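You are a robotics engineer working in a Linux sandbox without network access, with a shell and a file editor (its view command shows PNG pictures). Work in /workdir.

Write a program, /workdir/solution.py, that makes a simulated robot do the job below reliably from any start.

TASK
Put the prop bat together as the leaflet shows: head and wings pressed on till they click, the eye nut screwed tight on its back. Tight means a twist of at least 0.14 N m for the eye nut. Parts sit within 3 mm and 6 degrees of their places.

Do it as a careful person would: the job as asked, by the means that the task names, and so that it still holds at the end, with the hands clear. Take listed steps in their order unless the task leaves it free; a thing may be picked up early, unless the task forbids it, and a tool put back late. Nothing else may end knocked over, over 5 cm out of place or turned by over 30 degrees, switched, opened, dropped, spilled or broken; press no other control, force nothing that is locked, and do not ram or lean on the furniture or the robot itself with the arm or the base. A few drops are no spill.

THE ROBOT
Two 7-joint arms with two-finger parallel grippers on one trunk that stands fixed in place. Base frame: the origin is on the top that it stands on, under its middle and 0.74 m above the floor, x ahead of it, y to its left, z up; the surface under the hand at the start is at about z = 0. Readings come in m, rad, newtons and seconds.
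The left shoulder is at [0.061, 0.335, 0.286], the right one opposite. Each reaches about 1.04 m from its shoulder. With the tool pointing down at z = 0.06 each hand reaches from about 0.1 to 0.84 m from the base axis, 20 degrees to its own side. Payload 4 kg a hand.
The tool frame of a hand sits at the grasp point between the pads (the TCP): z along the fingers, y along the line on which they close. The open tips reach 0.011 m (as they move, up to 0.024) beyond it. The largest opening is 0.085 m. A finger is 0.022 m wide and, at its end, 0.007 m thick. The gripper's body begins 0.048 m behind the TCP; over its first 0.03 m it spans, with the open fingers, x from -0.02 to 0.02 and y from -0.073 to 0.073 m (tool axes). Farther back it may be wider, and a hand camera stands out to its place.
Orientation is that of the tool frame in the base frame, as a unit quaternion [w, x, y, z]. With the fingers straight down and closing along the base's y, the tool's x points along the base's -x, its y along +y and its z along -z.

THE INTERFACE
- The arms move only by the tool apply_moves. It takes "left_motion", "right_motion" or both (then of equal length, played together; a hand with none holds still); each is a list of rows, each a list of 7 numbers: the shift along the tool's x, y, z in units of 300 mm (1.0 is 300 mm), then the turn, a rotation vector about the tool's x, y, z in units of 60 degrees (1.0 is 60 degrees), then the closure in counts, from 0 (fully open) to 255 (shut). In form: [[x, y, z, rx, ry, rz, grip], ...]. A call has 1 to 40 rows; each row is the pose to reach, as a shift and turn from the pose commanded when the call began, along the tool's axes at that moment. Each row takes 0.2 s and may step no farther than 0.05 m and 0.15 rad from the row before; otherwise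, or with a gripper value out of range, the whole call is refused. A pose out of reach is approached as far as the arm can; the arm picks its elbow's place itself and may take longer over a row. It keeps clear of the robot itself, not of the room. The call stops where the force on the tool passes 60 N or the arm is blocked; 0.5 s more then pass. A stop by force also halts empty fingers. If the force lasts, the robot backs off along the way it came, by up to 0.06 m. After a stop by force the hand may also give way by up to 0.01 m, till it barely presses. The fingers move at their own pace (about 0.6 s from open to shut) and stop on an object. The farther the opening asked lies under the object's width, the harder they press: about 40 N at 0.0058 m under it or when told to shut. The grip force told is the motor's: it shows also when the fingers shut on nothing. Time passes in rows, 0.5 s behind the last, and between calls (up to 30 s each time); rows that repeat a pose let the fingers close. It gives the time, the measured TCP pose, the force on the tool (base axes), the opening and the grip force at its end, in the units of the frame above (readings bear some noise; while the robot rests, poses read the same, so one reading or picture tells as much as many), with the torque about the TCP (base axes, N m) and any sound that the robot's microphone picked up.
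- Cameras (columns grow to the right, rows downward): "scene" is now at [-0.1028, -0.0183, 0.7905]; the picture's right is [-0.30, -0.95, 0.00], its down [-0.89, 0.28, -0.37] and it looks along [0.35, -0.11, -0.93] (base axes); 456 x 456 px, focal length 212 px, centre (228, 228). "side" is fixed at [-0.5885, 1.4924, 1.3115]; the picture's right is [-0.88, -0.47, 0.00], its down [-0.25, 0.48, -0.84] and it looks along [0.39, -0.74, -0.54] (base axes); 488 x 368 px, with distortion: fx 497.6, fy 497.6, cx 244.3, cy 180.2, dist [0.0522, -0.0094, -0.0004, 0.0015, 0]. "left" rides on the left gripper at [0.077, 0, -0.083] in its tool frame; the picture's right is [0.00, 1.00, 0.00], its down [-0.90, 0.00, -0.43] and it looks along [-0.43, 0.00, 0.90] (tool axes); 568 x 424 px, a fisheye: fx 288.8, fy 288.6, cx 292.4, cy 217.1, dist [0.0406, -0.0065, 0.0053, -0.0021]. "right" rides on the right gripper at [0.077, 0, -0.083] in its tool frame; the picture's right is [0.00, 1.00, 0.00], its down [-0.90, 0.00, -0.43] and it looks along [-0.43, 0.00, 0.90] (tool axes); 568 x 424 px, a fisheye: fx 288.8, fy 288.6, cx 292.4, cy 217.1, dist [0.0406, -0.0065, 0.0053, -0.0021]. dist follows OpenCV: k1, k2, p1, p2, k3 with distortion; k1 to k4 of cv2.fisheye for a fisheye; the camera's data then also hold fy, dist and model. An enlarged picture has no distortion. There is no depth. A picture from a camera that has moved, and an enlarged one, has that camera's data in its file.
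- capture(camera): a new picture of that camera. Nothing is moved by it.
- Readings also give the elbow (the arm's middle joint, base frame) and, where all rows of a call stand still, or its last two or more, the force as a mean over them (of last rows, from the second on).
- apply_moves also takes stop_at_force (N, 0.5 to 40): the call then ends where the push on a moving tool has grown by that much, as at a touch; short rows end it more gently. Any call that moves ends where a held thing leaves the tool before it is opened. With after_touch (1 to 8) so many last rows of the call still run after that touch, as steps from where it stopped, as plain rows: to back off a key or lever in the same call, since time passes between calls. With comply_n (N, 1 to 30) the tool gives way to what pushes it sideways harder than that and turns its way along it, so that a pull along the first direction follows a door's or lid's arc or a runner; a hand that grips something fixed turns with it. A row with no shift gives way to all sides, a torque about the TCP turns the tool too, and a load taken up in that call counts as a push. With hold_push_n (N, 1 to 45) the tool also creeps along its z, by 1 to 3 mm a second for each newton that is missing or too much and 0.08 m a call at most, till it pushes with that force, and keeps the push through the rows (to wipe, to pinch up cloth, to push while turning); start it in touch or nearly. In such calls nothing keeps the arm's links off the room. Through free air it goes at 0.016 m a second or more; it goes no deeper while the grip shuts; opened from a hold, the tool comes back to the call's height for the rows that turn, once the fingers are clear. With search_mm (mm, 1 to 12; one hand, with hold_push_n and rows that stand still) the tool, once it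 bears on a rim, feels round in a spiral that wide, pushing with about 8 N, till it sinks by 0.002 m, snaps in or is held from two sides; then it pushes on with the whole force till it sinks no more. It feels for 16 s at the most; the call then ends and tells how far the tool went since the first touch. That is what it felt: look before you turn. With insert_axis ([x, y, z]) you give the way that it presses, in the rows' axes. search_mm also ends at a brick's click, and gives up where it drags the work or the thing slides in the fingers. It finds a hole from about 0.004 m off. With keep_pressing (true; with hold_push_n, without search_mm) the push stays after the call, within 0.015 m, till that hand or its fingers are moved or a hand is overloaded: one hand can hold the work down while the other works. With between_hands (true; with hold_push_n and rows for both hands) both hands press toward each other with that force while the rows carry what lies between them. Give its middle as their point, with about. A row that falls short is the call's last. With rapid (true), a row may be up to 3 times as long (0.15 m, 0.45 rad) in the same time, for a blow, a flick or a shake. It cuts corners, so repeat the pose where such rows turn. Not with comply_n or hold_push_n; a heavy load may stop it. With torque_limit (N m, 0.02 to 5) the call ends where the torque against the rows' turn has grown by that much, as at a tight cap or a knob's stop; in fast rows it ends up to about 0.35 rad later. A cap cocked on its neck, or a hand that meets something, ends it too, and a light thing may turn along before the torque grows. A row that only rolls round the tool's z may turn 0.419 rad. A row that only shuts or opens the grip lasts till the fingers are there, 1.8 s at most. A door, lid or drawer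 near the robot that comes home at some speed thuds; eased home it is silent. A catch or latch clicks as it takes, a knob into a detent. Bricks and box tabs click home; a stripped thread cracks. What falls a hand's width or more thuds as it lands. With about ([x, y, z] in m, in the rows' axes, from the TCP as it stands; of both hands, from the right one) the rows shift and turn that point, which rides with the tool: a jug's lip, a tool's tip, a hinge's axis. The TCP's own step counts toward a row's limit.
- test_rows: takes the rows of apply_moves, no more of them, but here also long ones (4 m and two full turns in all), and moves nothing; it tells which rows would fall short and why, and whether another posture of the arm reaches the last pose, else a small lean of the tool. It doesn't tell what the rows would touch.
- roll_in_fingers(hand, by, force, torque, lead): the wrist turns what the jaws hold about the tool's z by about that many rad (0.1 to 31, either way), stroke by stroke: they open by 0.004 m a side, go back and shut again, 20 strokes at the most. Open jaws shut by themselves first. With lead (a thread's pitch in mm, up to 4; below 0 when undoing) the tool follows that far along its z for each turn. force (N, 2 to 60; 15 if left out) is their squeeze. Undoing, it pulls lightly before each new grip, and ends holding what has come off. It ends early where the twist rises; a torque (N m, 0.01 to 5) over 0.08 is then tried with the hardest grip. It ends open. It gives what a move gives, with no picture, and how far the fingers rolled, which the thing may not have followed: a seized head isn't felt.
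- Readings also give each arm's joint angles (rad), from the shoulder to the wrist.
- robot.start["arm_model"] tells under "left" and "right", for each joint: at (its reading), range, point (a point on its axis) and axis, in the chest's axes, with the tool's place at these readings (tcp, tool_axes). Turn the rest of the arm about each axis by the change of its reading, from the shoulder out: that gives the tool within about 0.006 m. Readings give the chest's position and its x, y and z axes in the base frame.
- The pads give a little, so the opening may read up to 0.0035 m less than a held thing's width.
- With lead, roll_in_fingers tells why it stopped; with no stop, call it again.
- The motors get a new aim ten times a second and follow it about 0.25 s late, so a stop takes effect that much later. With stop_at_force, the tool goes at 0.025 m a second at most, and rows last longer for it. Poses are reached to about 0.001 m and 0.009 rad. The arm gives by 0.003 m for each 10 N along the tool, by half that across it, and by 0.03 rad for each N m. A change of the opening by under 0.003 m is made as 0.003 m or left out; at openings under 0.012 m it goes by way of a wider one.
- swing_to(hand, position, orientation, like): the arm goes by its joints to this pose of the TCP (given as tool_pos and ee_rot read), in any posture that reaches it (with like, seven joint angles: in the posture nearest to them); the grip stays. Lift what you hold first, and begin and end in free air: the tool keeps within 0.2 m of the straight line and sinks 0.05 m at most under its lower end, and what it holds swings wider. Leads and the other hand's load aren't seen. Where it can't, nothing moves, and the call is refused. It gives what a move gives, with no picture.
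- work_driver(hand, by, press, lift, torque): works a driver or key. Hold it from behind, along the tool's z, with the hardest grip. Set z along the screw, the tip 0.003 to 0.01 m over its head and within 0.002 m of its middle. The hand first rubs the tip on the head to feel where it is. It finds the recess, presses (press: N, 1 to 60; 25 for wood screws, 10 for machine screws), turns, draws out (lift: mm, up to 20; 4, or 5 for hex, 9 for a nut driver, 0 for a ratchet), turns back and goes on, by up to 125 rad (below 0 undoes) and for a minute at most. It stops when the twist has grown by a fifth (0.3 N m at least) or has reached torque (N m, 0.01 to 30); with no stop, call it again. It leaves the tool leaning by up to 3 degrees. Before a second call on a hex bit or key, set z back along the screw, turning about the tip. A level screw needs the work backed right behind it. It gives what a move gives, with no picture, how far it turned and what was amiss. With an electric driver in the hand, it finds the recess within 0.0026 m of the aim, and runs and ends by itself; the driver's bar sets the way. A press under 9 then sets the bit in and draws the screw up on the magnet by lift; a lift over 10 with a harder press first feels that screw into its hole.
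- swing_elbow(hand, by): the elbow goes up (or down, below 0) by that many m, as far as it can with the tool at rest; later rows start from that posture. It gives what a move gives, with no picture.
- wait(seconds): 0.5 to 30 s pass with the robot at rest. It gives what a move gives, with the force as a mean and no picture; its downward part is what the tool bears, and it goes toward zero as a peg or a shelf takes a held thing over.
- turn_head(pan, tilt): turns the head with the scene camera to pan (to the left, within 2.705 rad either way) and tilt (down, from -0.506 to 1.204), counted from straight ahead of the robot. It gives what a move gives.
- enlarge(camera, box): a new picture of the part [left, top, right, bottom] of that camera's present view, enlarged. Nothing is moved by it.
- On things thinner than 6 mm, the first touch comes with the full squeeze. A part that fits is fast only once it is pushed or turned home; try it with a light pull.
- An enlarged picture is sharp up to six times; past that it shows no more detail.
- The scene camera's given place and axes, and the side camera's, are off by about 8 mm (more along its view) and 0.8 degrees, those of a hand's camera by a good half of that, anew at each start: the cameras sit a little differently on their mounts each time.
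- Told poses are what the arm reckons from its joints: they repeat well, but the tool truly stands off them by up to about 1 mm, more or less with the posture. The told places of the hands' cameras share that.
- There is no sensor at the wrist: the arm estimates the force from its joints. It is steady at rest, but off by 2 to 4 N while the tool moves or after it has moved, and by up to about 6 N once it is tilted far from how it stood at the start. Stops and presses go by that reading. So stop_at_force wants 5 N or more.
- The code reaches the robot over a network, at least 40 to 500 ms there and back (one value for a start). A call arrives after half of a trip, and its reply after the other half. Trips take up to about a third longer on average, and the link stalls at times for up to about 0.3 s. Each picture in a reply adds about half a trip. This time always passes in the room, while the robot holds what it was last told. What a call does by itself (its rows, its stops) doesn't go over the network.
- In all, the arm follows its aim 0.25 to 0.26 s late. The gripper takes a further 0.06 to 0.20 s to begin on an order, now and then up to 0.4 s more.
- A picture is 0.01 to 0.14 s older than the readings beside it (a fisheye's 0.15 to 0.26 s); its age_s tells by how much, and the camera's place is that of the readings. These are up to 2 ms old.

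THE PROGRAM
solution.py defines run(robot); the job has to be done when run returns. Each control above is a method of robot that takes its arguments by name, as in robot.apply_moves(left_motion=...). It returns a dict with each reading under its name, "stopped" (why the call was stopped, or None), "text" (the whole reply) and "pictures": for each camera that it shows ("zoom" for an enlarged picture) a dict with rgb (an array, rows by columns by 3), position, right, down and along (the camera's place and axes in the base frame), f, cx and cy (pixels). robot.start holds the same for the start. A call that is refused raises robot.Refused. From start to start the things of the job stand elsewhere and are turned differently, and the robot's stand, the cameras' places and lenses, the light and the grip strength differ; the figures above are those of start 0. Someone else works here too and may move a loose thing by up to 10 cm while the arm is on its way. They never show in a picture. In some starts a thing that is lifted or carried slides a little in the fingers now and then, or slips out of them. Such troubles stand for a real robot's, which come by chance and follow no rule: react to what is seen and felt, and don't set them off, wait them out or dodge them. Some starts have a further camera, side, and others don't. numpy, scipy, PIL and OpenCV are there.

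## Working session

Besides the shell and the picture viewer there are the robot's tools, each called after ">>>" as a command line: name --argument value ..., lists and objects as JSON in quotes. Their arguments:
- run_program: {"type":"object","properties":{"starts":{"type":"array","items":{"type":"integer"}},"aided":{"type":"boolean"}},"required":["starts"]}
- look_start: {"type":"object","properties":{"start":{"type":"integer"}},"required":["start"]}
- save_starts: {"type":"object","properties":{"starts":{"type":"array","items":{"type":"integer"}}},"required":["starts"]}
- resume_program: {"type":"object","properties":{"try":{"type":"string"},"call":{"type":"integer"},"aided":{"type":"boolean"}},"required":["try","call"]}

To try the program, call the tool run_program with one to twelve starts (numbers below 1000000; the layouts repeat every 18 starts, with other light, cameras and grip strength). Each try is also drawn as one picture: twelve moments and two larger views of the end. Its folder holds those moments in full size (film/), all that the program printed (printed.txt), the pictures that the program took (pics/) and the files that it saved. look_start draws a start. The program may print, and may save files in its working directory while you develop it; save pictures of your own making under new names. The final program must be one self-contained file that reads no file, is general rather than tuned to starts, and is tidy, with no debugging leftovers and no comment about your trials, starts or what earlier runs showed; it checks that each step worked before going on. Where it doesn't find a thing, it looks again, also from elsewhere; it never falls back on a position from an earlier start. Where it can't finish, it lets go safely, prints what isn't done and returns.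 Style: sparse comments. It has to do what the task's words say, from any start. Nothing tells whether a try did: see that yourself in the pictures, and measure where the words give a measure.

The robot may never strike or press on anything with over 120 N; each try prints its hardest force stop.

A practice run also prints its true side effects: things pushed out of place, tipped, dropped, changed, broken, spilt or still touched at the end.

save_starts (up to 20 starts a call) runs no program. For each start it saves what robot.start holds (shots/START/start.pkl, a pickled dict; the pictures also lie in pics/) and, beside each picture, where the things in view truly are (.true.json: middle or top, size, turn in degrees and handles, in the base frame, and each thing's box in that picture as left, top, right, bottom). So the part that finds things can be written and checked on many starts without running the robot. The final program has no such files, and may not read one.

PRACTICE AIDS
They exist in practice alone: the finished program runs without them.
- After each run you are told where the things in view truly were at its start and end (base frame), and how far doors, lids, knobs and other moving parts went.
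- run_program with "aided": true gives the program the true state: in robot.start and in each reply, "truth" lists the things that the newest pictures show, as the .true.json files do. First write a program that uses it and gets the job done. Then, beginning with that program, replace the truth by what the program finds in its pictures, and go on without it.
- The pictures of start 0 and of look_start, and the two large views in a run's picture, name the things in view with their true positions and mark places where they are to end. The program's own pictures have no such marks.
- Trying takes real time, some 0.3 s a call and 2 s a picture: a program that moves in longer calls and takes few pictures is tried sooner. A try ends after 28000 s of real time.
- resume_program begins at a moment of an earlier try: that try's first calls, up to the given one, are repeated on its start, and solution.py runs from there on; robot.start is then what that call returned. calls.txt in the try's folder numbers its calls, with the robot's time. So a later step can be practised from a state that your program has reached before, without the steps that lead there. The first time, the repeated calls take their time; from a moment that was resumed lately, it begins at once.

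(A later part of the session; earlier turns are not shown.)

```bash
cd /workdir && wc -l src/*.py && cat src/a_math.py src/b_shapes.py src/c_vision.py
```

```text
   82 src/a_math.py
  129 src/b_shapes.py
  224 src/c_vision.py
   78 src/d_room.py
  285 src/e_arm.py
   98 src/f_parts.py
  191 src/g_plan.py
  555 src/h_job.py
 1642 total
"""Assembles the prop bat: head, left wing, right wing, eye nut."""
import copy
from collections import namedtuple

import cv2
import numpy as np
from numpy.linalg import inv, norm
from scipy import ndimage
from scipy.spatial import ConvexHull
from scipy.spatial.transform import Rotation

MM = 1e-3
DEG = np.pi / 180
UP = np.array([0.0, 0.0, 1.0])

Fit = namedtuple('Fit', 'pose matched seen')
Find = namedtuple('Find', 'pose merit')
Grasp = namedtuple('Grasp', 'pose width opening mounts cost swivel', defaults=[None])


class Setback(Exception):
    """A step did not work out and may be tried again."""


# ---------------------------------------------------------------- poses

def pose(at=(0, 0, 0), turn=(0, 0, 0)):
    T = np.eye(4)
    T[:3, :3] = Rotation.from_rotvec(turn).as_matrix()
    T[:3, 3] = at
    return T


def frame(x, y, z, at):
    T = np.eye(4)
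    T[:3, :3] = Rotation.from_matrix(np.column_stack([x, y, z])).as_matrix()
    T[:3, 3] = at
    return T


def flat(x, y, yaw, z=0.0):
    return pose((x, y, z), (0, 0, yaw))


def about(point, turn):
    return pose(point, turn) @ pose(np.negative(point))


def raised(T, dz):
    return pose((0, 0, dz)) @ T


def carry(T, points):
    return points @ np.swapaxes(T[..., :3, :3], -1, -2) + T[..., None, :3, 3]


def turn_of(T):
    return Rotation.from_matrix(T[..., :3, :3]).as_rotvec()


def yaw_of(T):
    return np.arctan2(T[1, 0], T[0, 0])


def wrap(angle):
    return (angle + np.pi) % (2 * np.pi) - np.pi


def unit(v):
    return np.asarray(v, float) / norm(v)


def apart(A, B):
    return norm(A[:3, 3] - B[:3, 3]), norm(turn_of(inv(A) @ B))


def blend(A, B, share):
    D = inv(A) @ B
    return A @ pose(D[:3, 3] * share, turn_of(D) * share)


FINGERS_DOWN = pose(turn=(np.pi, 0, 0))


# ---------------------------------------------------------------- shapes (mm)

def box(x, y, z):
    return np.array([[a, b, c] for a in x for b in y for c in z], float)


def ball(centre, radii, n=20):
    u, v = np.meshgrid(np.arange(n) * 2 * np.pi / n, np.linspace(-1, 1, n // 2 + 1)[1:-1] * np.pi / 2)
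    points = np.c_[(np.cos(u) * np.cos(v)).ravel(), (np.sin(u) * np.cos(v)).ravel(), np.sin(v).ravel()]
    return centre + np.vstack([points, UP, -UP]) * radii


def rod(a, b, radius, n=12):
    axis = unit(np.subtract(b, a))
    u = unit(np.cross(axis, UP if abs(axis[2]) < 0.9 else [0, 1, 0]))
    t = np.arange(n) * 2 * np.pi / n
    rim = radius * (np.outer(np.cos(t), u) + np.outer(np.sin(t), np.cross(axis, u)))
    return np.vstack([a + rim, b + rim])


def mirrored(hulls):
    return [h * [1, -1, 1] for h in hulls]


class Shape:
    """A union of convex hulls. Only the first ones are looked for in pictures: `extra` ones can hide their outline,
    `pale` ones stay behind it."""

    def __init__(self, hulls, extra=(), pale=(), dark=True, spots=()):
        self.dark, self.spots = dark, [h * MM for h in spots]
        self.shown, self.hiding = len(hulls), len(hulls) + len(extra)
        self.hulls = [h * MM for h in [*hulls, *extra, *pale]]
        self.points = np.vstack(self.hulls)
        self.middle = (self.points.min(0) + self.points.max(0)) / 2
        self.radius = norm(self.points - self.middle, axis=1).max()
        ends, faces = [], []
        for points in self.hulls[:self.shown]:
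            hull = ConvexHull(points)
            normal = hull.equations[:, :3]
            for j in range(3):
                other = hull.neighbors[:, j]
                keep = (other > np.arange(len(other))) & ((normal * normal[other]).sum(1) < 0.99999)
                ends.append(points[hull.simplices[keep][:, [(j + 1) % 3, (j + 2) % 3]]])
                faces.append(np.stack([normal[keep], normal[other[keep]]], 1))
        self.ends, self.faces = np.vstack(ends), np.vstack(faces)

    def centre(self, T):
        return carry(T, self.middle[None])[0]


def body_hulls():
    side = [box((4.7, 11.1), (27.8, 34.1), (53, 66.7)),
            rod((-32, 7, 55.3), (-49.8, 16.9, 54), 2), rod((-49.8, 16.9, 54), (-59.7, 14, 50), 2)]
    return [ball((-4, 0, 58), (38.6, 19.7, 17.7), 28), box((20, 57.3), (-8.8, 8.8), (46, 51.2)),
            box((-0.6, 16.6), (-39.3, 39.3), (51.8, 57.2)), box((45.7, 52), (-3.1, 3.1), (47, 60.6)),
            rod((-12, 0, 65), (-12, 0, 76.8), 7.9, 24), rod((-12, 0, 70), (-12, 0, 82.7), 2.8, 16),
            *side, *mirrored(side)]


def head_shape():
    ear = np.vstack([ball((-1.2, 10.1, 33.5), (3.6, 7.9, 6.8), 8), ball((-1.2, 15.4, 49.2), 0.4, 6)])
    eye = ball((13.2, 7.4, 27), 3, 10)
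    return Shape([box((-7.7, 7.7), (-7.7, 7.7), (0, 11.1)), ball((1.9, 0, 22.3), (14.9, 16, 13), 24),
                  ball((15.8, 0, 18.6), (8, 7.5, 6), 16), ear, eye, *mirrored([ear, eye])], spots=[eye, *mirrored([eye])])


def wing_hulls():
    def skin(*corners):
        return np.array([[x, y, z] for x, y in corners for z in (0, 2.1)])

    edge = [(-33.8, 8.3), (-25.8, 28.5), (-25.4, 39.5), (-29.9, 49.1), (-43.7, 61.3), (-28.2, 70.9), (-22, 80.7),
            (-24.4, 93.3), (-28.9, 103.8), (-10.1, 103.5), (-1.6, 107.3), (4.4, 114.4), (11.4, 135), (28.5, 99.2)]
    root, elbow, wrist = (2.2, 8), (8.9, 29.7), (29.1, 60.1)
    ribs = [(wrist, (37.1, 59.4)), (wrist, (-44.3, 61.1)), (wrist, (-28.8, 104.1)), (wrist, (26.8, 99.9)),
            ((26.8, 99.9), (10.3, 134.5))]
    hulls = [box((-7.7, 7.7), (-7.7, 7.7), (0, 15.3)), skin(edge[0], root, elbow), skin(edge[0], wrist, elbow),
             rod((*root, 2.8), (*elbow, 2.8), 4.4), rod((*elbow, 2.8), (*wrist, 2.8), 4.4)]
    hulls += [skin(wrist, a, b) for a, b in zip(edge, edge[1:])]
    return hulls + [rod((*a, 1.5), (*b, 1.5), 1.7, 8) for a, b in ribs]


def nut_hulls():
    def section(angle):
        t = np.arange(12) * np.pi / 6
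        r = 11.4 + 3 * np.cos(t)
        return np.c_[r * np.cos(angle), 3 * np.sin(t), 21.5 + r * np.sin(angle)]

    ring = [np.vstack([section(a), section(a + np.pi / 9)]) for a in np.arange(18) * np.pi / 9]
    return [rod((0, 0, 0), (0, 0, 7.6), 8.5, 24), *ring]


def tip_reach(gap):
    """How far the finger tips stand beyond the TCP at this opening (m)."""
    return np.sqrt(0.0575 ** 2 - (gap / 2 - 0.0057) ** 2) - 0.0332


def fingers(gap):
    h, t = gap / 2 / MM, tip_reach(gap) / MM + 0.4
    y = (h, h + 6.6)
    pad = np.vstack([box((-10.85, 10.85), y, (t - 37.3, t - 4.4)), box((-9.6, 9.6), y, (t - 1.3,)),
                     box((-6.4, 6.4), y, (t,))])
    links = [np.vstack([box((-8, 8), (h + 6, h + 13), (t - 5,)), box((-8, 8), (h + 6, h + 17), (t - 40,))]),
             np.vstack([box((-20, 20), (h + 0.5, h + 15), (t - 58,)), box((-20, 20), (6, 68), (-76,)),
                        box((-14, 14), (h + 1, h + 33), (t - 39, t - 56))])]
    palm = np.vstack([box((-20, 20), (-33, 33), (-60,)), rod((0, 0, -72), (0, 0, -90), 38)])
    return Shape([pad, *mirrored([pad])], [*links, *mirrored(links), palm])


def hand_points(gap):
    """Points on the finger tips, and on the rest of the hand up to the wrist (m)."""
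    def pair(*offsets):
        return [sign * offset for offset in offsets for sign in (-1, 1)]

    h, t = gap / 2 / MM, tip_reach(gap) / MM
    wide = 65 + h / 5
    tips = box((-11, 0, 11), pair(h, h + 12), (t, t - 18))
    rest = [box((-14, 14), pair(h + 17), (t - 30,)), box((-14, 14), pair(h + 28), (t - 40,)),
            box((-16, 0, 16), pair(h / 2 + 45), (-45,)), box((-20, 0, 20), pair(wide, wide / 2), (-68,)),
            box((60, 80, 98), (-22, 0, 22), (-78,)), box((98,), (-22, 22), (-115,)), box((80,), (-45, 0, 45), (-140, -165)),
            box((-55,), (-25, 0, 25), (-80, -120)), rod((0, 0, -100), (0, 0, -150), 47, 12),
            rod((0, 0, -200), (0, 0, -250), 48, 8), rod((0, 0, -295), (0, 0, -340), 55, 8)]
    return tips * MM, np.vstack(rest) * MM


def pad_points(*gaps):
    """The corners of the finger tips at these openings (m)."""
    return np.vstack([box((-0.011, 0.011), (-y, y), (tip_reach(gap),)) for gap in gaps for y in (gap / 2, gap / 2 + 0.007)])


# ---------------------------------------------------------------- pictures

class Picture:
    def __init__(self, data, camera):
        self.data, self.camera = data, camera
        self.size = data['rgb'].shape[:2]
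        self.log = np.log(cv2.GaussianBlur(data['rgb'].astype(np.float32), (0, 0), 1.0) + 12)
        self.hidden = np.zeros(self.size, bool)
        self.ground = np.ones(self.size, bool)

    def project(self, points):
        return project(self.data, self.camera, points)

    def per_metre(self, point):
        return self.data['f'] / norm(point - self.camera[:3, 3])

    def cover(self, hulls, T, grow=0):
        mask = np.zeros(self.size, np.uint8)
        for hull in hulls:
            corners = np.round(self.project(carry(T, hull)).clip(-2e4, 2e4) * 16).astype(np.int32)
            cv2.fillConvexPoly(mask, cv2.convexHull(corners), 1, cv2.LINE_8, 4)
        return cv2.dilate(mask, np.ones((2 * int(grow) + 1,) * 2, np.uint8)) > 0

    def without(self, shape, T, margin=2 * MM):
        """A copy in which this shape hides what lies behind it."""
        other = copy.copy(self)
        other.hidden = self.hidden | self.cover(shape.hulls, T, 2 + margin * self.per_metre(shape.centre(T)))
        return other


def camera_of(data):
    return frame(*(data[key] for key in ('right', 'down', 'along', 'position')))


def project(lens, camera, points):
    p = carry(inv(camera), points)
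    xy = p[..., :2] / np.maximum(p[..., 2:], 1e-3)
    if lens.get('model') == 'fisheye':
        r = norm(xy, axis=-1, keepdims=True) + 1e-12
        t = np.arctan(r)
        xy = xy / r * t * np.polyval([*lens['dist'][::-1], 1], t * t)
    return xy * [lens['f'], lens.get('fy', lens['f'])] + [lens['cx'] - 0.5, lens['cy'] - 0.5]


def sample(image, uv, outside=0):
    return cv2.remap(image.astype(np.float32), np.ascontiguousarray(uv, np.float32), None, cv2.INTER_LINEAR,
                     borderMode=cv2.BORDER_CONSTANT, borderValue=(outside,) * 3)


def gradient(image):
    return np.stack([cv2.Sobel(image, cv2.CV_32F, *way) for way in ((1, 0), (0, 1))], -1) / 8


def outline(picture, shape, T, count=260):
    """Points of the shape's silhouette, their pixels and the outward directions there."""
    eye = carry(inv(T), picture.camera[None, :3, 3])[0]
    facing = np.einsum('ijk,ik->ij', shape.faces, eye - shape.ends[:, 0]) > 0
    rim = facing[:, 0] != facing[:, 1]
    ends, outward = shape.ends[rim], shape.faces[rim].sum(1)
    chord = np.diff(picture.project(carry(T, ends)), axis=1)[:, 0]
    length = norm(chord, axis=1) + 1e-9
    run = np.cumsum(length)
    at = (np.arange(3 * count) + 0.5) * run[-1] / (3 * count)
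    k = np.searchsorted(run, at)
    points = ends[k, 1] + ((run[k] - at) / length[k])[:, None] * (ends[k, 0] - ends[k, 1])
    uv = picture.project(carry(T, points))
    normal = chord[k][:, ::-1] * [1, -1] / length[k, None]
    normal *= np.sign(((picture.project(carry(T, points + 1e-4 * outward[k])) - uv) * normal).sum(1))[:, None]
    keep = sample(picture.cover(shape.hulls[:shape.hiding], T), (uv + 2 * normal)[None])[0] < 0.5
    keep[0] |= not keep.any()
    return points[keep], uv[keep], normal[keep]


def in_view(picture, shape, T):
    """The share of the shape's outline that the picture can show."""
    points = carry(T, outline(picture, shape, T)[0])
    weight = 1 / np.array([picture.per_metre(point) for point in points])
    return np.average(sample(picture.hidden, picture.project(points)[None], 1)[0] < 0.5, weights=weight)


def find_edges(picture, uv, normal, width, dark):
    """Offset and strength of the best edge within `width` pixels along each normal."""
    steps = np.arange(-width - 4, width + 4.01, 0.5)
    profile = sample(picture.log, uv[:, None] + steps[:, None] * normal[:, None], np.nan)
    slope = np.nan_to_num(2 * ndimage.gaussian_filter1d(profile, 2.0, axis=1, order=1))
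    light = slope.mean(-1)
    colour = ((slope - light[..., None]) ** 2).sum(-1)
    strength = np.sqrt(light ** 2 + 9 * colour) * (np.where(light > 0, 1, 0.25) if dark else 1)
    peak = (strength >= np.roll(strength, 1, 1)) & (strength >= np.roll(strength, -1, 1)) & (abs(steps) <= width)
    score = strength * peak * np.exp(-0.75 * (steps / width) ** 2)
    k, row = score.argmax(1).clip(1, len(steps) - 2), np.arange(len(uv))
    a, b, c = (strength[row, k + j] for j in (-1, 0, 1))
    return steps[k] + (0.25 * (a - c) / np.minimum(a - 2 * b + c, -1e-9)).clip(-0.5, 0.5), b * (score.max(1) > 0)


def fit(sights, T, doubt, widths=(4, 4, 2.5, 2.5, 1.5, 1, 1, 0.6, 0.6), pivot=None):
    """Fits the pose T to the outlines in (picture, shape) pairs, looking `widths` mm to either side in turn.
    `doubt` says how far T may be off along and about the pivot's axes (mm, degrees)."""
    pivot = pose(sights[0][1].centre(T)) if pivot is None else pivot
    first, state = inv(pivot) @ T, np.zeros(6)
    for width in widths:
        H = np.diag(1 / np.square(np.multiply(doubt, [MM] * 3 + [DEG] * 3)))
        g = -H @ state
        matched = seen = total = 0
        for picture, shape in sights:
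            points, uv, normal = outline(picture, shape, T)
            total += len(uv)
            free = sample(picture.hidden, uv[None], 1)[0] < 0.5
            if free.sum() < 8:
                continue
            points, uv, normal = points[free], uv[free], normal[free]
            scale = picture.per_metre(carry(T, points).mean(0))
            pixels = max(2.5, width * MM * scale)
            offset, strength = find_edges(picture, uv, normal, pixels, shape.dark)
            moved = [pivot @ pose(s[:3], s[3:]) @ first for s in state + 1e-5 * np.eye(6)]
            J = ((picture.project(carry(np.array(moved), points)) - uv) * normal).sum(-1).T / 1e-5
            weight = np.minimum(strength / 0.03, 1) / (1 + (offset / (0.3 * pixels)) ** 2)
            weight /= 12 * (0.08 * MM * scale + 0.2) ** 2
            H += J.T @ (J * weight[:, None])
            g += J.T @ (weight * offset)
            matched += np.sum((abs(offset) < 0.4 * MM * scale + 0.6) & (strength > 0.02))
            seen += len(uv)
        state += np.linalg.solve(H, g)
        T = pivot @ pose(state[:3], state[3:]) @ first
    return Fit(T, matched / max(seen, 1), seen / total)


def best_fit(picture, shape, T, doubt, widths, pivot=None):
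    """Like fit, but starts again from close by where the outline has caught on inner edges."""
    best = fit([(picture, shape)], T, doubt, widths, pivot)
    for way in np.vstack([picture.camera[:3, :2].T, -picture.camera[:3, :2].T]) * [1, 1, 0]:
        if 0.3 < best.matched < 0.85:
            other = fit([(picture, shape)], pose(1.5 * MM * way) @ best.pose, doubt, widths[-6:], pivot)
            best = other if other.matched > best.matched + 0.05 else best
    return best


def spots_agree(picture, shape, T):
    """1 if the shape's red spots show just where this pose has them, down to 0.5 if not at all."""
    if not shape.spots:
        return 1.0
    red = (picture.log[..., 0] - picture.log[..., 1] > 0.65) & picture.cover(shape.hulls, T)
    pixel = (MM * picture.per_metre(T[:3, 3])) ** 2
    wrong = np.count_nonzero(red & ~picture.cover(shape.spots, T, 1.5 * pixel ** 0.5))
    for spot in shape.spots:
        centre, outward = carry(T, spot).mean(0), T[:3, :3] @ unit(spot.mean(0) - shape.hulls[1].mean(0))
        due = picture.cover([spot], T)
        if outward @ unit(picture.camera[:3, 3] - centre) > 0.3 and due.any() and not picture.hidden[due].any():
            wrong += max(0.3 * due.sum() - red[due].sum(), 0)
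    return 1 - 0.5 * min(wrong / pixel / 12, 1)


def stands_free(picture, shape, T, tint):
    """1 if plain table shows all round the shape, less among clutter or on wood."""
    scale = MM * picture.per_metre(shape.centre(T))
    around = picture.cover(shape.hulls, T, 9 * scale) & ~picture.cover(shape.hulls, T, 2.5 * scale) & ~picture.hidden
    slope = norm(gradient(cv2.GaussianBlur(picture.log.mean(-1), (0, 0), 0.4 * scale)), axis=-1) * scale
    edgy, warm = (np.count_nonzero(mask & around) / max(around.sum(), 1)
                  for mask in (slope > 0.06, warmth(picture) > tint + 0.04))
    return min(1.2 - 1.5 * edgy, 1.25 - warm, 1)


def search(picture, shape, rests, centre, reach):
    """Matches the shape's outline in each rest and heading within `reach` of a place on the table.
    Gives the best find of each rest."""
    cell = shape.radius / 22
    n, margin, sectors = int(reach / cell) + 1, 36, 16
    ticks = np.arange(-n - margin, n + margin + 1) * cell
    eye = picture.camera[:3, 3]

    def gather(images, places):
        places = np.round(places).astype(int).clip(-margin, margin) + margin
        return sum(im[v:v + 2 * n + 1, u:u + 2 * n + 1] for im, (u, v) in zip(images, places)) / len(places)

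    found = []
    for rest in rests:
        middle = shape.centre(rest)
        origin = np.r_[centre[:2], middle[2]]
        uv = picture.project(origin + np.stack([*np.meshgrid(ticks, ticks), np.zeros((len(ticks),) * 2)], -1))
        blurred = cv2.GaussianBlur(picture.log.mean(-1), (0, 0), 0.3 + 0.4 * cell * picture.per_metre(origin))
        slope = np.nan_to_num(gradient(sample(blurred, uv, np.nan)))
        size = norm(slope, axis=-1)
        weight = np.clip((size - 0.012) / 0.03, 0, 1) * (sample(picture.hidden, uv, 1) < 0.5)
        ground = sample(picture.ground, uv)
        answers = []
        for angle in np.arange(sectors) * 2 * np.pi / sectors:
            agree = slope @ np.float32([np.cos(angle), np.sin(angle)]) / (size + 1e-6)
            agree = (agree.clip(0) if shape.dark else agree) ** 6 * weight
            answers.append(cv2.GaussianBlur(cv2.dilate(agree, np.ones((3, 3))), (0, 0), 0.8))
        to_pixels = (picture.project(origin + cell * np.eye(3)[:2]) - picture.project(origin[None])).T
        best = Find(None, 0.0)
        for yaw in np.arange(0, 360, 8) * DEG:
            T = flat(*centre[:2], yaw) @ flat(*-middle[:2], 0) @ rest
            points, _, normal = outline(picture, shape, T, 50)
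            ray = carry(T, points) - eye
            at = (eye + ray * (middle[2] - eye[2]) / ray[:, 2:] - origin)[:, :2] / cell
            normal = normal @ to_pixels
            normal /= norm(normal, axis=1, keepdims=True) + 1e-12
            sector = np.round(np.arctan2(normal[:, 1], normal[:, 0]) * sectors / (2 * np.pi)).astype(int) % sectors
            around = (at * 1.15 + 6 * MM / cell * normal)[::3]
            score = gather([answers[s] for s in sector], at) * gather([ground] * len(around), around).clip(0, 0.4) / 0.4
            v, u = np.unravel_index(score.argmax(), score.shape)
            if score[v, u] > best.merit and len(points) > 15:
                best = Find(pose(((u - n) * cell, (v - n) * cell, 0)) @ T, float(score[v, u]))
        found.append(best)
    return found


def warmth(picture):
    return cv2.GaussianBlur(picture.log[..., 0] - picture.log[..., 2], (0, 0), 1.3)


def bare_table(picture, tint):
    """The pixels that show the table top, which has this warmth, or the blue tape on it."""
    off, light = warmth(picture) - tint, picture.log.mean(-1)
    table = (abs(off) < 0.025) & ~picture.hidden
    if table.sum() < 500:
        return np.zeros(picture.size, bool)
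    usual = abs(light - np.median(light[table]) + 0.08) < 0.32
    tape = ndimage.binary_opening((off < -0.2) & usual, np.ones((3, 3)))
    labels = ndimage.label(table & usual | ndimage.binary_dilation(tape, np.ones((9, 9))) & ~picture.hidden)[0]
    return (labels > 0) & (np.bincount(labels.ravel()) > 3000)[labels]
```

```bash
cd /workdir && cat src/d_room.py src/e_arm.py src/f_parts.py
```

```text
# ---------------------------------------------------------------- the table as a map of heights

CELL, CORNER, CELLS = 5 * MM, np.array([-0.25, -1.1]), (230, 440)
GRID = CORNER + CELL * np.indices(CELLS).transpose(1, 2, 0)


def cell_of(points):
    return tuple(((points[..., k] - CORNER[k]) / CELL + 0.5).astype(int).clip(0, CELLS[k] - 1) for k in (0, 1))


def footprint(points):
    mask = np.zeros(CELLS, np.uint8)
    corners = np.round((points[:, 1::-1] - CORNER[::-1]) / CELL * 16).astype(np.int32)
    return cv2.fillConvexPoly(mask, cv2.convexHull(corners), 1, cv2.LINE_8, 4) > 0


def widened(layer, cells):
    return cv2.dilate(layer.astype(np.float32), cv2.getStructuringElement(cv2.MORPH_ELLIPSE, (2 * cells + 1,) * 2))


def with_hulls(heights, hulls, T=np.eye(4)):
    for points in hulls:
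        points = carry(T, points)
        heights = np.maximum(heights, footprint(points) * points[:, 2].max())
    return heights


def carve(views):
    """Takes for an obstacle whatever the views did not see the table through; the leaflets lean back.
    Gives the heights and the cells that show bare table."""
    def votes(z, masks):
        points = np.dstack([GRID, np.full(CELLS, z)])
        return np.sum([sample(mask, view.project(points)) > 0.5 for view, mask in zip(views, masks)], 0)

    grounds = [view.ground for view in views]
    bare = votes(0, grounds) >= np.maximum(0.5 * votes(0, [~view.hidden for view in views]), 1)
    top = GRID[ndimage.binary_opening(bare, np.ones((7, 7)))]
    table = ndimage.binary_erosion(footprint(np.vstack([top, top + [1, 0]])), np.ones((7, 7)), border_value=1)
    solid = ndimage.binary_opening(~bare & table, np.ones((3, 3)))
    heights = solid * 0.09
    leaflets = ndimage.binary_opening(solid, np.ones((31, 1)))
    depth = np.cumsum(leaflets, 0)
    slope = np.where(leaflets, 0.02 + 2.75 * CELL * (depth - np.maximum.accumulate(depth * ~leaflets, 0)), np.inf)
    grounds = [ndimage.binary_erosion(mask, np.ones((5, 5))) for mask in grounds]
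    for z in np.arange(0.09, 0.27, 0.02):
        solid &= votes(z, grounds) == 0
        heights[solid] = z + 0.02
    return np.minimum(heights, slope), table & (heights == 0)


def with_robot(heights, shoulders):
    """Puts the robot's own mast and arm bases into the map."""
    for place in [np.zeros(3), *shoulders]:
        heights = heights * (norm(GRID - place[:2], axis=-1) > 0.09)
    mast = [rod((0, 0, 0), (0, 0, 72), 56, 24), box((-100, 77), (-35, 35), (0, 110)), rod((-5, 0, 0), (-50, 0, 350), 25)]
    bases = [rod(p * [1, 1, 0], p + 0.05 * UP, 0.054, 24) for p in shoulders]
    return with_hulls(heights, [h * MM for h in mast] + bases)


class Obstacles:
    """Says how near sets of points come to the things on the table: 0 is well clear, infinite is a clash."""

    def __init__(self, heights):
        self.layers = [(widened(heights, 5), 0.25), (widened(heights, 2), 2.0), (heights, np.inf)]

    def cost(self, T, points, slack=4 * MM):
        p = carry(T, points)
        cells, z = cell_of(p), np.maximum(p[..., 2], 1e-4) if slack == 0 else p[..., 2] - slack
        return np.max([np.where((layer[cells] > z).any(-1), price, 0) for layer, price in self.layers], 0)

    def hand_cost(self, T, opening):
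        tips, rest = hand_points(opening)
        return np.maximum(self.cost(T, tips, 0), self.cost(T, rest))

    def bare(self, T, points):
        return ~(self.layers[0][0][cell_of(carry(T, points))] > 0).any(-1)


# ---------------------------------------------------------------- arms

def link(axis, angle, length=0.0):
    """Poses that turn about y (1) or z (2) and then go along the new z."""
    i, j = (axis + 1) % 3, (axis + 2) % 3
    T = np.broadcast_to(np.eye(4), np.shape(angle) + (4, 4)).copy()
    T[..., i, i] = T[..., j, j] = np.cos(angle)
    T[..., j, i], T[..., i, j] = np.sin(angle), -np.sin(angle)
    T[..., :3, 3] = T[..., :3, 2] * length
    return T


def paced(path, stride, swing):
    """Picks poses from a dense path, at most `stride` and `swing` apart."""
    effort = np.cumsum([0] + [max(np.divide(apart(a, b), (stride, swing))) + 1e-9 for a, b in zip(path, path[1:])])
    count = int(np.ceil(effort[-1]))
    places = np.interp(np.arange(1, count + 1) * effort[-1] / count, effort, np.arange(len(path)))
    return [blend(path[int(k)], path[min(int(k) + 1, len(path) - 1)], k % 1) for k in places]


class Arm:
    UPPER, FORE, HAND = 0.421, 0.314, 0.3095
    HIGH, OPEN = 0.36, 0.085
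    YIELD = 0.8e-3  # rad per N m at each joint
    # Points of the hand and wrist, and how far each has to stay from the axis of an arm's base.
    BULK = np.array([[0, 0, -310, 122], [0, 0, -200, 118], [90, 0, -110, 75], [0, 60, -70, 82], [0, -60, -70, 82]]) * MM

    def __init__(self, robot, side):
        model = robot.start['arm_model'][side]
        self.robot, self.side, self.state = robot, side, robot.start
        self.shoulder = np.r_[model['point'][0][:2], 0] + robot.start['chest position']
        self.sense = np.sign(model['axis'][0][2])
        self.lens = robot.start['pictures'][side]
        self.camera = inv(self.pose) @ camera_of(self.lens)
        self.count, self.tint, self.parked, self.calibrated, self.clicked = 0, None, False, False, False

    @property
    def pose(self):
        w, x, y, z = self.reading('ee_rot')
        return pose(self.reading('tool_pos'), Rotation.from_quat([x, y, z, w]).as_rotvec())

    @property
    def gap(self):
        return float(self.reading('finger_gap'))

    def reading(self, name):
        return np.array(self.state[f'{self.side}_{name}'])

    # The postures meant here have the elbow straight above the arm: the third joint stays at zero.

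    def joints(self, T):
        d = T[..., :3, 3] - self.HAND * T[..., :3, 2] - self.shoulder
        bend = np.arccos((((d ** 2).sum(-1) - self.UPPER ** 2 - self.FORE ** 2) / (2 * self.UPPER * self.FORE)).clip(-1, 1))
        swivel = np.arctan2(d[..., 1], d[..., 0])
        lean = np.arctan2(norm(d[..., :2], axis=-1), d[..., 2]) - np.arctan2(
            self.FORE * np.sin(bend), self.UPPER + self.FORE * np.cos(bend))
        M = link(1, -lean - bend) @ link(2, -swivel) @ T
        return np.stack([swivel, lean, 0 * lean, bend, -np.arctan2(M[..., 1, 2], M[..., 0, 2]),
                         np.arccos(M[..., 2, 2].clip(-1, 1)), np.arctan2(M[..., 2, 1], M[..., 2, 0])], -1)

    def forward(self, q):
        return (pose(self.shoulder) @ link(2, q[..., 0]) @ link(1, q[..., 1], self.UPPER) @ link(1, q[..., 3], self.FORE)
                @ link(2, -q[..., 4]) @ link(1, q[..., 5], self.HAND) @ link(2, np.pi - q[..., 6]))

    def roll(self):
        """The last joint's angle that the present pose would have, counted on from the one it has."""
        actual = self.sense * self.reading('joint angles')[6]
        return actual + wrap(self.joints(self.pose)[6] - actual)

    def strain(self, T):
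        """0 for easy poses, up to 1 near the ends of the joints or the other arm's base, infinite beyond."""
        q = self.joints(T)
        aside = norm((carry(T, self.BULK[:, :3]) - self.shoulder * [1, -1, 1])[..., :2], axis=-1) - self.BULK[:, 3]
        room = np.min([2.1 - abs(q[..., 0]), q[..., 1] + 0.6, (q[..., 3] - 0.4) * 0.6, (2.5 - q[..., 3]) * 1.5,
                       2.7 - abs(q[..., 4]), q[..., 5] - 0.15, 2.0 - q[..., 5], 2.9 - abs(q[..., 6]),
                       aside.min(-1) * 10], 0)
        return np.where(room > 0, (1 - room / 0.5).clip(0) ** 2, np.inf)

    def give(self):
        """How far the springy joints let the tool stray sideways for each newton with which it presses down."""
        tool, along, elbow = self.pose[:3, 3], self.pose[:3, 2], self.reading('elbow')
        wrist = tool - self.HAND * along
        links, pivots = [UP, elbow - self.shoulder, wrist - elbow, along], [self.shoulder, elbow, wrist]
        levers = np.array([np.cross(axis / (norm(axis) + 1e-9), tool - pivot)
                           for a, b, pivot in zip(links, links[1:], pivots) for axis in (np.cross(a, b), b)])
        return self.YIELD * levers[:, 2] @ levers * [1, 1, 0]

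    def rows(self, path):
        steps = inv(self.pose) @ np.array(path)
        return [[*shift, *turn, self.count] for shift, turn in
                zip((steps[:, :3, 3] / 0.3).tolist(), (turn_of(steps) / (60 * DEG)).tolist())]

    def act(self, control, **arguments):
        try:
            self.state = control(**arguments)
        except self.robot.Refused as refusal:
            raise Setback(f'the {self.side} arm refused: {refusal}') from None
        self.parked = False
        self.clicked |= 'snap' in self.state['text']
        return self.state

    def apply(self, rows, **options):
        return self.act(self.robot.apply_moves, **{f'{self.side}_motion': rows}, **options)

    def follow(self, poses, **options):
        for k in range(0, len(poses), 18):
            reply = self.apply(self.rows(poses[k:k + 18] + poses[k:k + 18][-1:]), **options)
            if reply['stopped'] or 'out of reach' in reply['text']:
                raise Setback(f'the {self.side} arm was held up')

    def move(self, goal, stride=0.02, **options):
        self.follow(paced([self.pose, goal], stride, 0.1), **options)

    def settle(self, goal):
        for _ in range(4):
            shift, turn = apart(self.pose, goal)
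            if shift < 0.4 * MM and turn < 0.6 * DEG:
                return
            self.move(goal)

    def nudge(self, shift):
        """Shifts the commanded pose, which in contact is not the measured one."""
        count = int(norm(shift) / (2.1 * MM)) + 1
        poses = [pose(np.multiply(shift, k / count)) @ self.pose for k in [*range(1, count + 1), count, count]]
        self.apply(self.rows(poses))

    def wait(self):
        self.apply([[0.0] * 6 + [self.count]] * 3)

    def holding(self):
        self.wait()
        return self.count == 255 and self.gap > 3 * MM

    def touch_down(self, reach, step=MM, force=3.5):
        """Sinks step by step until the tool bears on something, then eases off. Gives the pose at the touch."""
        self.wait()
        idle, asked = self.reading('force')[2], self.pose[2, 3]
        for _ in range(int(reach / step)):
            self.nudge(-step * UP)
            asked -= step
            if self.reading('force')[2] - idle > force:
                break
        touch = self.pose
        self.nudge(UP * max(touch[2, 3] - asked, 0.1 * MM))
        return touch

    def press(self, aim, force, reach):
        """Presses down from the commanded position `aim` till something clicks, and eases off again.
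        The aim leans against the arm's give, which would wedge what is pressed in."""
        origin, lowest = self.pose[:3, 3], aim[2] - reach
        while not self.clicked and self.reading('force')[2] < force and aim[2] > lowest:
            aside = origin - self.give() * (self.reading('force')[2] + 2)
            goal = np.r_[aside[:2], aim[2] - 1.5 * MM]
            self.nudge(goal - aim)
            aim = goal
        self.nudge(self.pose[:3, 3] - aim)

    def held_fast(self):
        """Tries with a light pull whether what the hand holds is fixed."""
        idle, steps, fast = self.reading('force')[2], 0, False
        while steps < 5 and not fast:
            self.nudge(1.2 * MM * UP)
            steps, fast = steps + 1, self.reading('force')[2] < idle - 5
        if fast:
            self.nudge(-1.2 * MM * steps * UP)
        return fast

    def grip(self, opening):
        self.count = int(np.clip(round((0.0852 - opening) / 0.000336), 0, 255)) if opening else 255
        for _ in range(2):
            self.apply([[0.0] * 6 + [self.count]])

    def can_follow(self, poses):
        rows = np.array(self.rows(poses[::-max(2, len(poses) // 30)][::-1]))
        for before, turn in zip(rows[:, 3:6], rows[1:, 3:6]):
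            other_way = turn - 6 * turn / (norm(turn) + 1e-9)
            if norm(other_way - before) < norm(turn - before):
                turn[:] = other_way
        try:
            return 'every row is in reach' in self.robot.test_rows(**{f'{self.side}_motion': rows.tolist()})['text']
        except self.robot.Refused:
            return False

    def ways(self, goal, obstacles, load=None):
        """Clear ways up, across and down to the goal, the lowest and straightest first."""
        start, roll, shares = self.pose, self.roll(), np.linspace(0, 1, 50)[:, None]
        found = []
        for level in (0.0, 0.07, 0.09, 0.12, 0.16, 0.21, 0.28, self.HIGH):
            ends = np.array([raised(T, max(0, level - T[2, 3])) for T in (start, goal)])
            a, b = self.joints(ends)
            a[6] = roll + wrap(a[6] - roll)
            direct = self.forward(a + shares * (b - a))
            miss = ends[:, :3, 3] - direct[[0, -1], :3, 3]
            direct[:, :3, 3] += miss[0] + shares * (miss[1] - miss[0])
            direct[:, 2, 3] = np.linspace(*ends[:, 2, 3], len(direct))
            for bow in ((0, 0), (0.08, 0), (0.16, 0), (-0.08, 0), (0.04, 0.1), (0.04, -0.1)):
                across = direct.copy()
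                across[:, :2, 3] += np.sqrt(4 * shares * (1 - shares)) * bow
                cost = obstacles.hand_cost(across, self.gap)
                if load is not None:
                    cost += obstacles.cost(across, load, 10 * MM)
                cost = cost.max() + cost.mean() + 4 * level + 6 * norm(bow) + 20 * np.isinf(self.strain(across)).mean()
                found.append((cost, np.concatenate([start[None], across, goal[None]])))
        return [path for cost, path in sorted(found, key=lambda f: f[0]) if np.isfinite(cost)]

    def travel(self, goal, obstacles, load=None):
        """Goes to the goal round the obstacles; `load` holds points of what is carried, in the tool frame."""
        for last_try in (False, True):
            for path in self.ways(goal, obstacles, load)[:6]:
                poses = paced(path, *((0.045, 0.13) if load is None else (0.03, 0.1)))
                if self.can_follow(poses):
                    return self.follow(poses)
            if not last_try:
                self.act(self.robot.swing_elbow, hand=self.side, by=0.3)
        raise Setback(f'the {self.side} arm found no way')

    def above(self, T, roll=None):
        """An easy pose, high over the table, from which T is reached directly."""
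        q = self.joints(T)
        radius = np.clip(norm(T[:2, 3] - self.shoulder[:2]), 0.3, 0.5)
        roll = np.clip(q[6] if roll is None else roll, -2.7, 2.7)
        return flat(*self.shoulder[:2], q[0]) @ flat(radius, 0, roll, self.HIGH) @ FINGERS_DOWN

    def rise(self, obstacles):
        if self.pose[2, 3] < self.HIGH - 0.03:
            try:
                self.travel(self.above(self.pose, self.roll()), obstacles)
            except Setback:
                self.apply(self.rows(paced([self.pose, raised(self.pose, self.HIGH - self.pose[2, 3])], 0.04, 0.1)))
        if self.pose[2, 3] < 0.2:
            raise Setback(f'the {self.side} arm could not rise')

    def swing(self, goal, obstacles):
        """Rises, then goes by the joints to a high pose and into the usual posture."""
        self.rise(obstacles)
        x, y, z, w = Rotation.from_matrix(goal[:3, :3]).as_quat().tolist()
        like = self.joints(goal) * [self.sense, 1, 1, 1, self.sense, 1, self.sense]
        try:
            self.act(self.robot.swing_to, hand=self.side, position=goal[:3, 3].tolist(), orientation=[w, x, y, z],
                     like=like.tolist())
        except Setback:
            self.travel(goal, obstacles)
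        if apart(self.pose, goal)[0] > 0.03:
            raise Setback(f'the {self.side} arm could not swing over')

    def park(self, obstacles):
        if not self.parked:
            outward = flat(*self.shoulder[:2], 1.1 * np.sign(self.shoulder[1]))
            self.swing(outward @ pose((0.45, 0, 0.4)) @ FINGERS_DOWN, obstacles)
            self.parked = True

    def capture(self):
        return self.picture(self.robot.capture(camera=self.side))

    def look(self, points, margin=0.012):
        """An enlarged picture of these points."""
        camera = self.pose @ self.camera
        uv = project(self.lens, camera, points)
        low, high = uv.min(0), uv.max(0)
        size = np.array(self.lens['rgb'].shape[1::-1])
        half = (high - low).max() / 2 + margin * self.lens['f'] / norm(points.mean(0) - camera[:3, 3])
        half = np.clip(half, 30, size.min() / 2)
        middle = np.clip((low + high) / 2, half, size - half)
        window = np.round(np.r_[middle - half, middle + half]).astype(int).tolist()
        return self.picture(self.robot.enlarge(camera=self.side, box=window))

    def picture(self, reply):
        data = next(iter(reply['pictures'].values()))
        return Picture(data, self.pose @ self.camera).without(fingers(self.gap), self.pose, 1.2 * MM)

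    def calibrate(self):
        """Finds how the camera sits on its mount from the outlines of the finger pads."""
        sights = []
        for opening in (0.028, self.OPEN):
            self.grip(opening)
            shape = fingers(self.gap)
            for pads in [shape.hulls[:2]] if opening < 0.05 else [shape.hulls[:1], shape.hulls[1:2]]:
                data = self.look(carry(self.pose, np.vstack(pads))).data
                sights.append((Picture(data, np.eye(4)), shape))
        found = fit(sights, inv(self.camera), (3, 3.5, 7, 0.3, 0.3, 0.05),
                    (14, 14, 10, 6, 4, 2.5, 1.5, 1, 0.6, 0.6, 0.4, 0.4), pivot=np.eye(4))
        if found.matched > 0.85:
            self.camera, self.calibrated = inv(found.pose), True


# ---------------------------------------------------------------- parts

def grasps(centre, closing, variants, width, opening, cost=0.0, mounts=(), up=UP):
    """Tool poses in a part's frame. A variant is a lean about the closing line (degrees), how far the tips go
    past the centre and how far the pads are set aside (mm). Those with a lean in `mounts` can fit the part."""
    closing = unit(closing)
    across = unit(np.cross(up, closing))
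    up = np.cross(closing, across)
    for lean, depth, aside in variants:
        z = -(np.cos(lean * DEG) * up + np.sin(lean * DEG) * across)
        at = (centre + z * depth + aside * np.cross(closing, z)) * MM - z * tip_reach(width * MM)
        for y in (closing, -closing):
            yield Grasp(frame(np.cross(y, z), y, z, at), width * MM, opening * MM, lean in mounts, cost)


def either_way(*variants):
    return [*variants, *((-lean, depth, -aside) for lean, depth, aside in variants if lean)]


class Part:
    """`ups` are the part's own directions that may point up as it lies on the table, the usual ones first.
    `push` is the most force (N) that pressing it on may take."""

    def __init__(self, name, shape, ups, usual, holds, seat=(0, 0, 0), push=0):
        self.name, self.shape, self.usual, self.grasps, self.push = name, shape, usual, holds, push
        self.seat = pose(np.multiply(seat, MM))
        self.rests = [self.laid(pose(turn=Rotation.align_vectors([UP], [up])[0].as_rotvec())) for up in ups]
        self.rim = shape.points[np.unique(np.round(shape.points / 0.012), axis=0, return_index=True)[1]]
        self.wobble = (0.3, 0.2, 6)[usual - 1]
        self.play = (1.5, 0.3, 1.5, 1.5, 5, 1.5) if shape.dark else (0.6, 0.3, 3, 0.5, 2, 0.5)
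        self.likeness = 0.7 if shape.dark else 0.58
        self.pose, self.held, self.merit, self.mounted, self.doubted = None, None, 0.0, False, False
        self.mishaps, self.dismissed, self.remedies = np.zeros((2, len(holds))), [], 0

    def unsure(self):
        return self.pose is None or self.merit < self.likeness + 0.12

    def dismiss(self):
        self.dismissed.append(self.shape.centre(self.pose))
        self.pose = None

    def dismissals(self, T):
        """How often a find at this place has come to nothing."""
        return sum(norm(place - self.shape.centre(T)) < 0.012 for place in self.dismissed)

    def laid(self, T):
        """The pose raised or lowered till the part just lies on the table."""
        return raised(T, -carry(T, self.shape.points)[:, 2].min() if T[2, 2] < 0.999 else -T[2, 3])


def make_body():
    return Part('body', Shape(body_hulls(), pale=[rod((0, 0, 0), (0, 0, 12), 48, 24)]), [UP], 1,
                [*grasps((-15, 0, 58), (0, 1, 0), either_way((0, 7, 0), (22, 6, -1), (42, 5, -3)), 38.5, 47)])


def make_head():
    holds = [*grasps((5.5, 0, 21.3), (0.967, 0, -0.255),
                     either_way((0, 6, 0), (18, 6, 0), (36, 5, 0), (52, 5, 0), (70, 5, 0)), 37.4, 52, mounts=[0])]
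    for angle, width in ((22, 34), (-22, 34), (45, 32), (-45, 32), (68, 31.5), (-68, 31.5), (90, 31.5)):
        closing = np.array([np.cos(angle * DEG), np.sin(angle * DEG), 0])
        holds += grasps((1.9, 0, 21) + (width - 31.5) * closing, closing,
                        either_way((32, 4.5, 0), (52, 4.5, 0), (70, 4.5, 0), (92, 5, 0)), width, 52, 1 - abs(angle) / 180)
    for sign in (1, -1):  # from the socket to the ears, for a head that lies along a wall
        holds += grasps((0, -3.85 * sign, 24.6), (0, -0.42 * sign, 0.91), either_way((0, 6, 0), (25, 4, 0), (45, 3, 0)),
                        54, 64, 2, up=(0, sign, 0))
        holds += grasps((-1, 0, 24.6), UP, either_way((0, 7, 0), (35, 12, 0), (60, 14, 0)), 49.4, 60, 2, up=(sign, 0, 0))
    sides = [(0, 0.945, 0.326), (-0.39, 0.87, 0.29), (-0.55, 0.83, 0), (0.63, 0.76, 0.15)]
    ups = [UP, *((x, sign * y, z) for x, y, z in sides for sign in (1, -1)),
           (-0.76, 0, -0.65), (0.93, 0, -0.35), (1, 0, 0), (-0.72, 0, 0.69)]
    return Part('head', head_shape(), ups, 3, holds, (49, 0, 52), 30)


def make_wing(name, sign):
    closing, root, tip = np.array([sign, 0, 0]), np.array([0, -3 * sign, 7]), np.array([0, 135 * sign, 0])
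    holds = grasps((0, sign, 9), closing, either_way((0, 3.5, 0), (22, 3, -2), (42, 3.5, -5)), 16, 32, mounts=[0, 22])
    holds = [g._replace(cost=0.3 * (g.pose[1, 0] * sign < 0) + 0.3 * abs(g.pose[1, 2])) for g in holds]
    holds += grasps((0, 0, 12), (0, 1, 0), either_way((0, 2.5, 0), (22, 1.5, -5), (42, 2.5, -7)), 16, 32, cost=1.0)
    holds += grasps(root, closing, [(-180, 4, 2), (-155, 4, 1)], 16, 28)
    # A wing on its back is stood on its tip and let down, so that its root swivels in the fingers.
    path = np.array([raised(about(tip * MM, closing * (s - 1) * 63 * DEG) @ about(root * MM, closing * -s * 96 * DEG),
                            4 * MM * s) for s in np.linspace(0, 1, 17)])
    holds += [g._replace(swivel=path @ g.pose) for g in grasps(root, closing, [(-118, 3.6, -2.8)], 16, 28, cost=1.0)]
    shape = Shape(wing_hulls() if sign > 0 else mirrored(wing_hulls()))
    return Part(name, shape, [UP, (0.03, -0.1 * sign, -1)], 1, holds, (8, 31 * sign, 58), 45)


def make_nut():
    ring, lying = (0, 0, 21.5), (0, 0.978, -0.208)
    holds = [*grasps(ring, (1, 0, 0), [(57, 3.2, 8), (62, 3.2, 8), (80, 2.8, 6), (102, 4.6, 0), (130, 2.8, -7)], 28.9, 42),
             *grasps(ring, (0, 1, 0), either_way((0, 10.5, 0), (25, 7, 0)), 6, 25, mounts=[0]),
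             *grasps((0, 0.3, 18), (0, 0.208, 0.978), either_way((0, 5, 0), (28, 3, -6)), 36, 50, 0.6, up=lying)]
    return Part('eye nut', Shape(nut_hulls(), dark=False), [lying, UP], 2, holds, (-12, 0, 77))


def make_parts():
    return make_body(), make_head(), make_wing('left wing', 1), make_wing('right wing', -1), make_nut()
```

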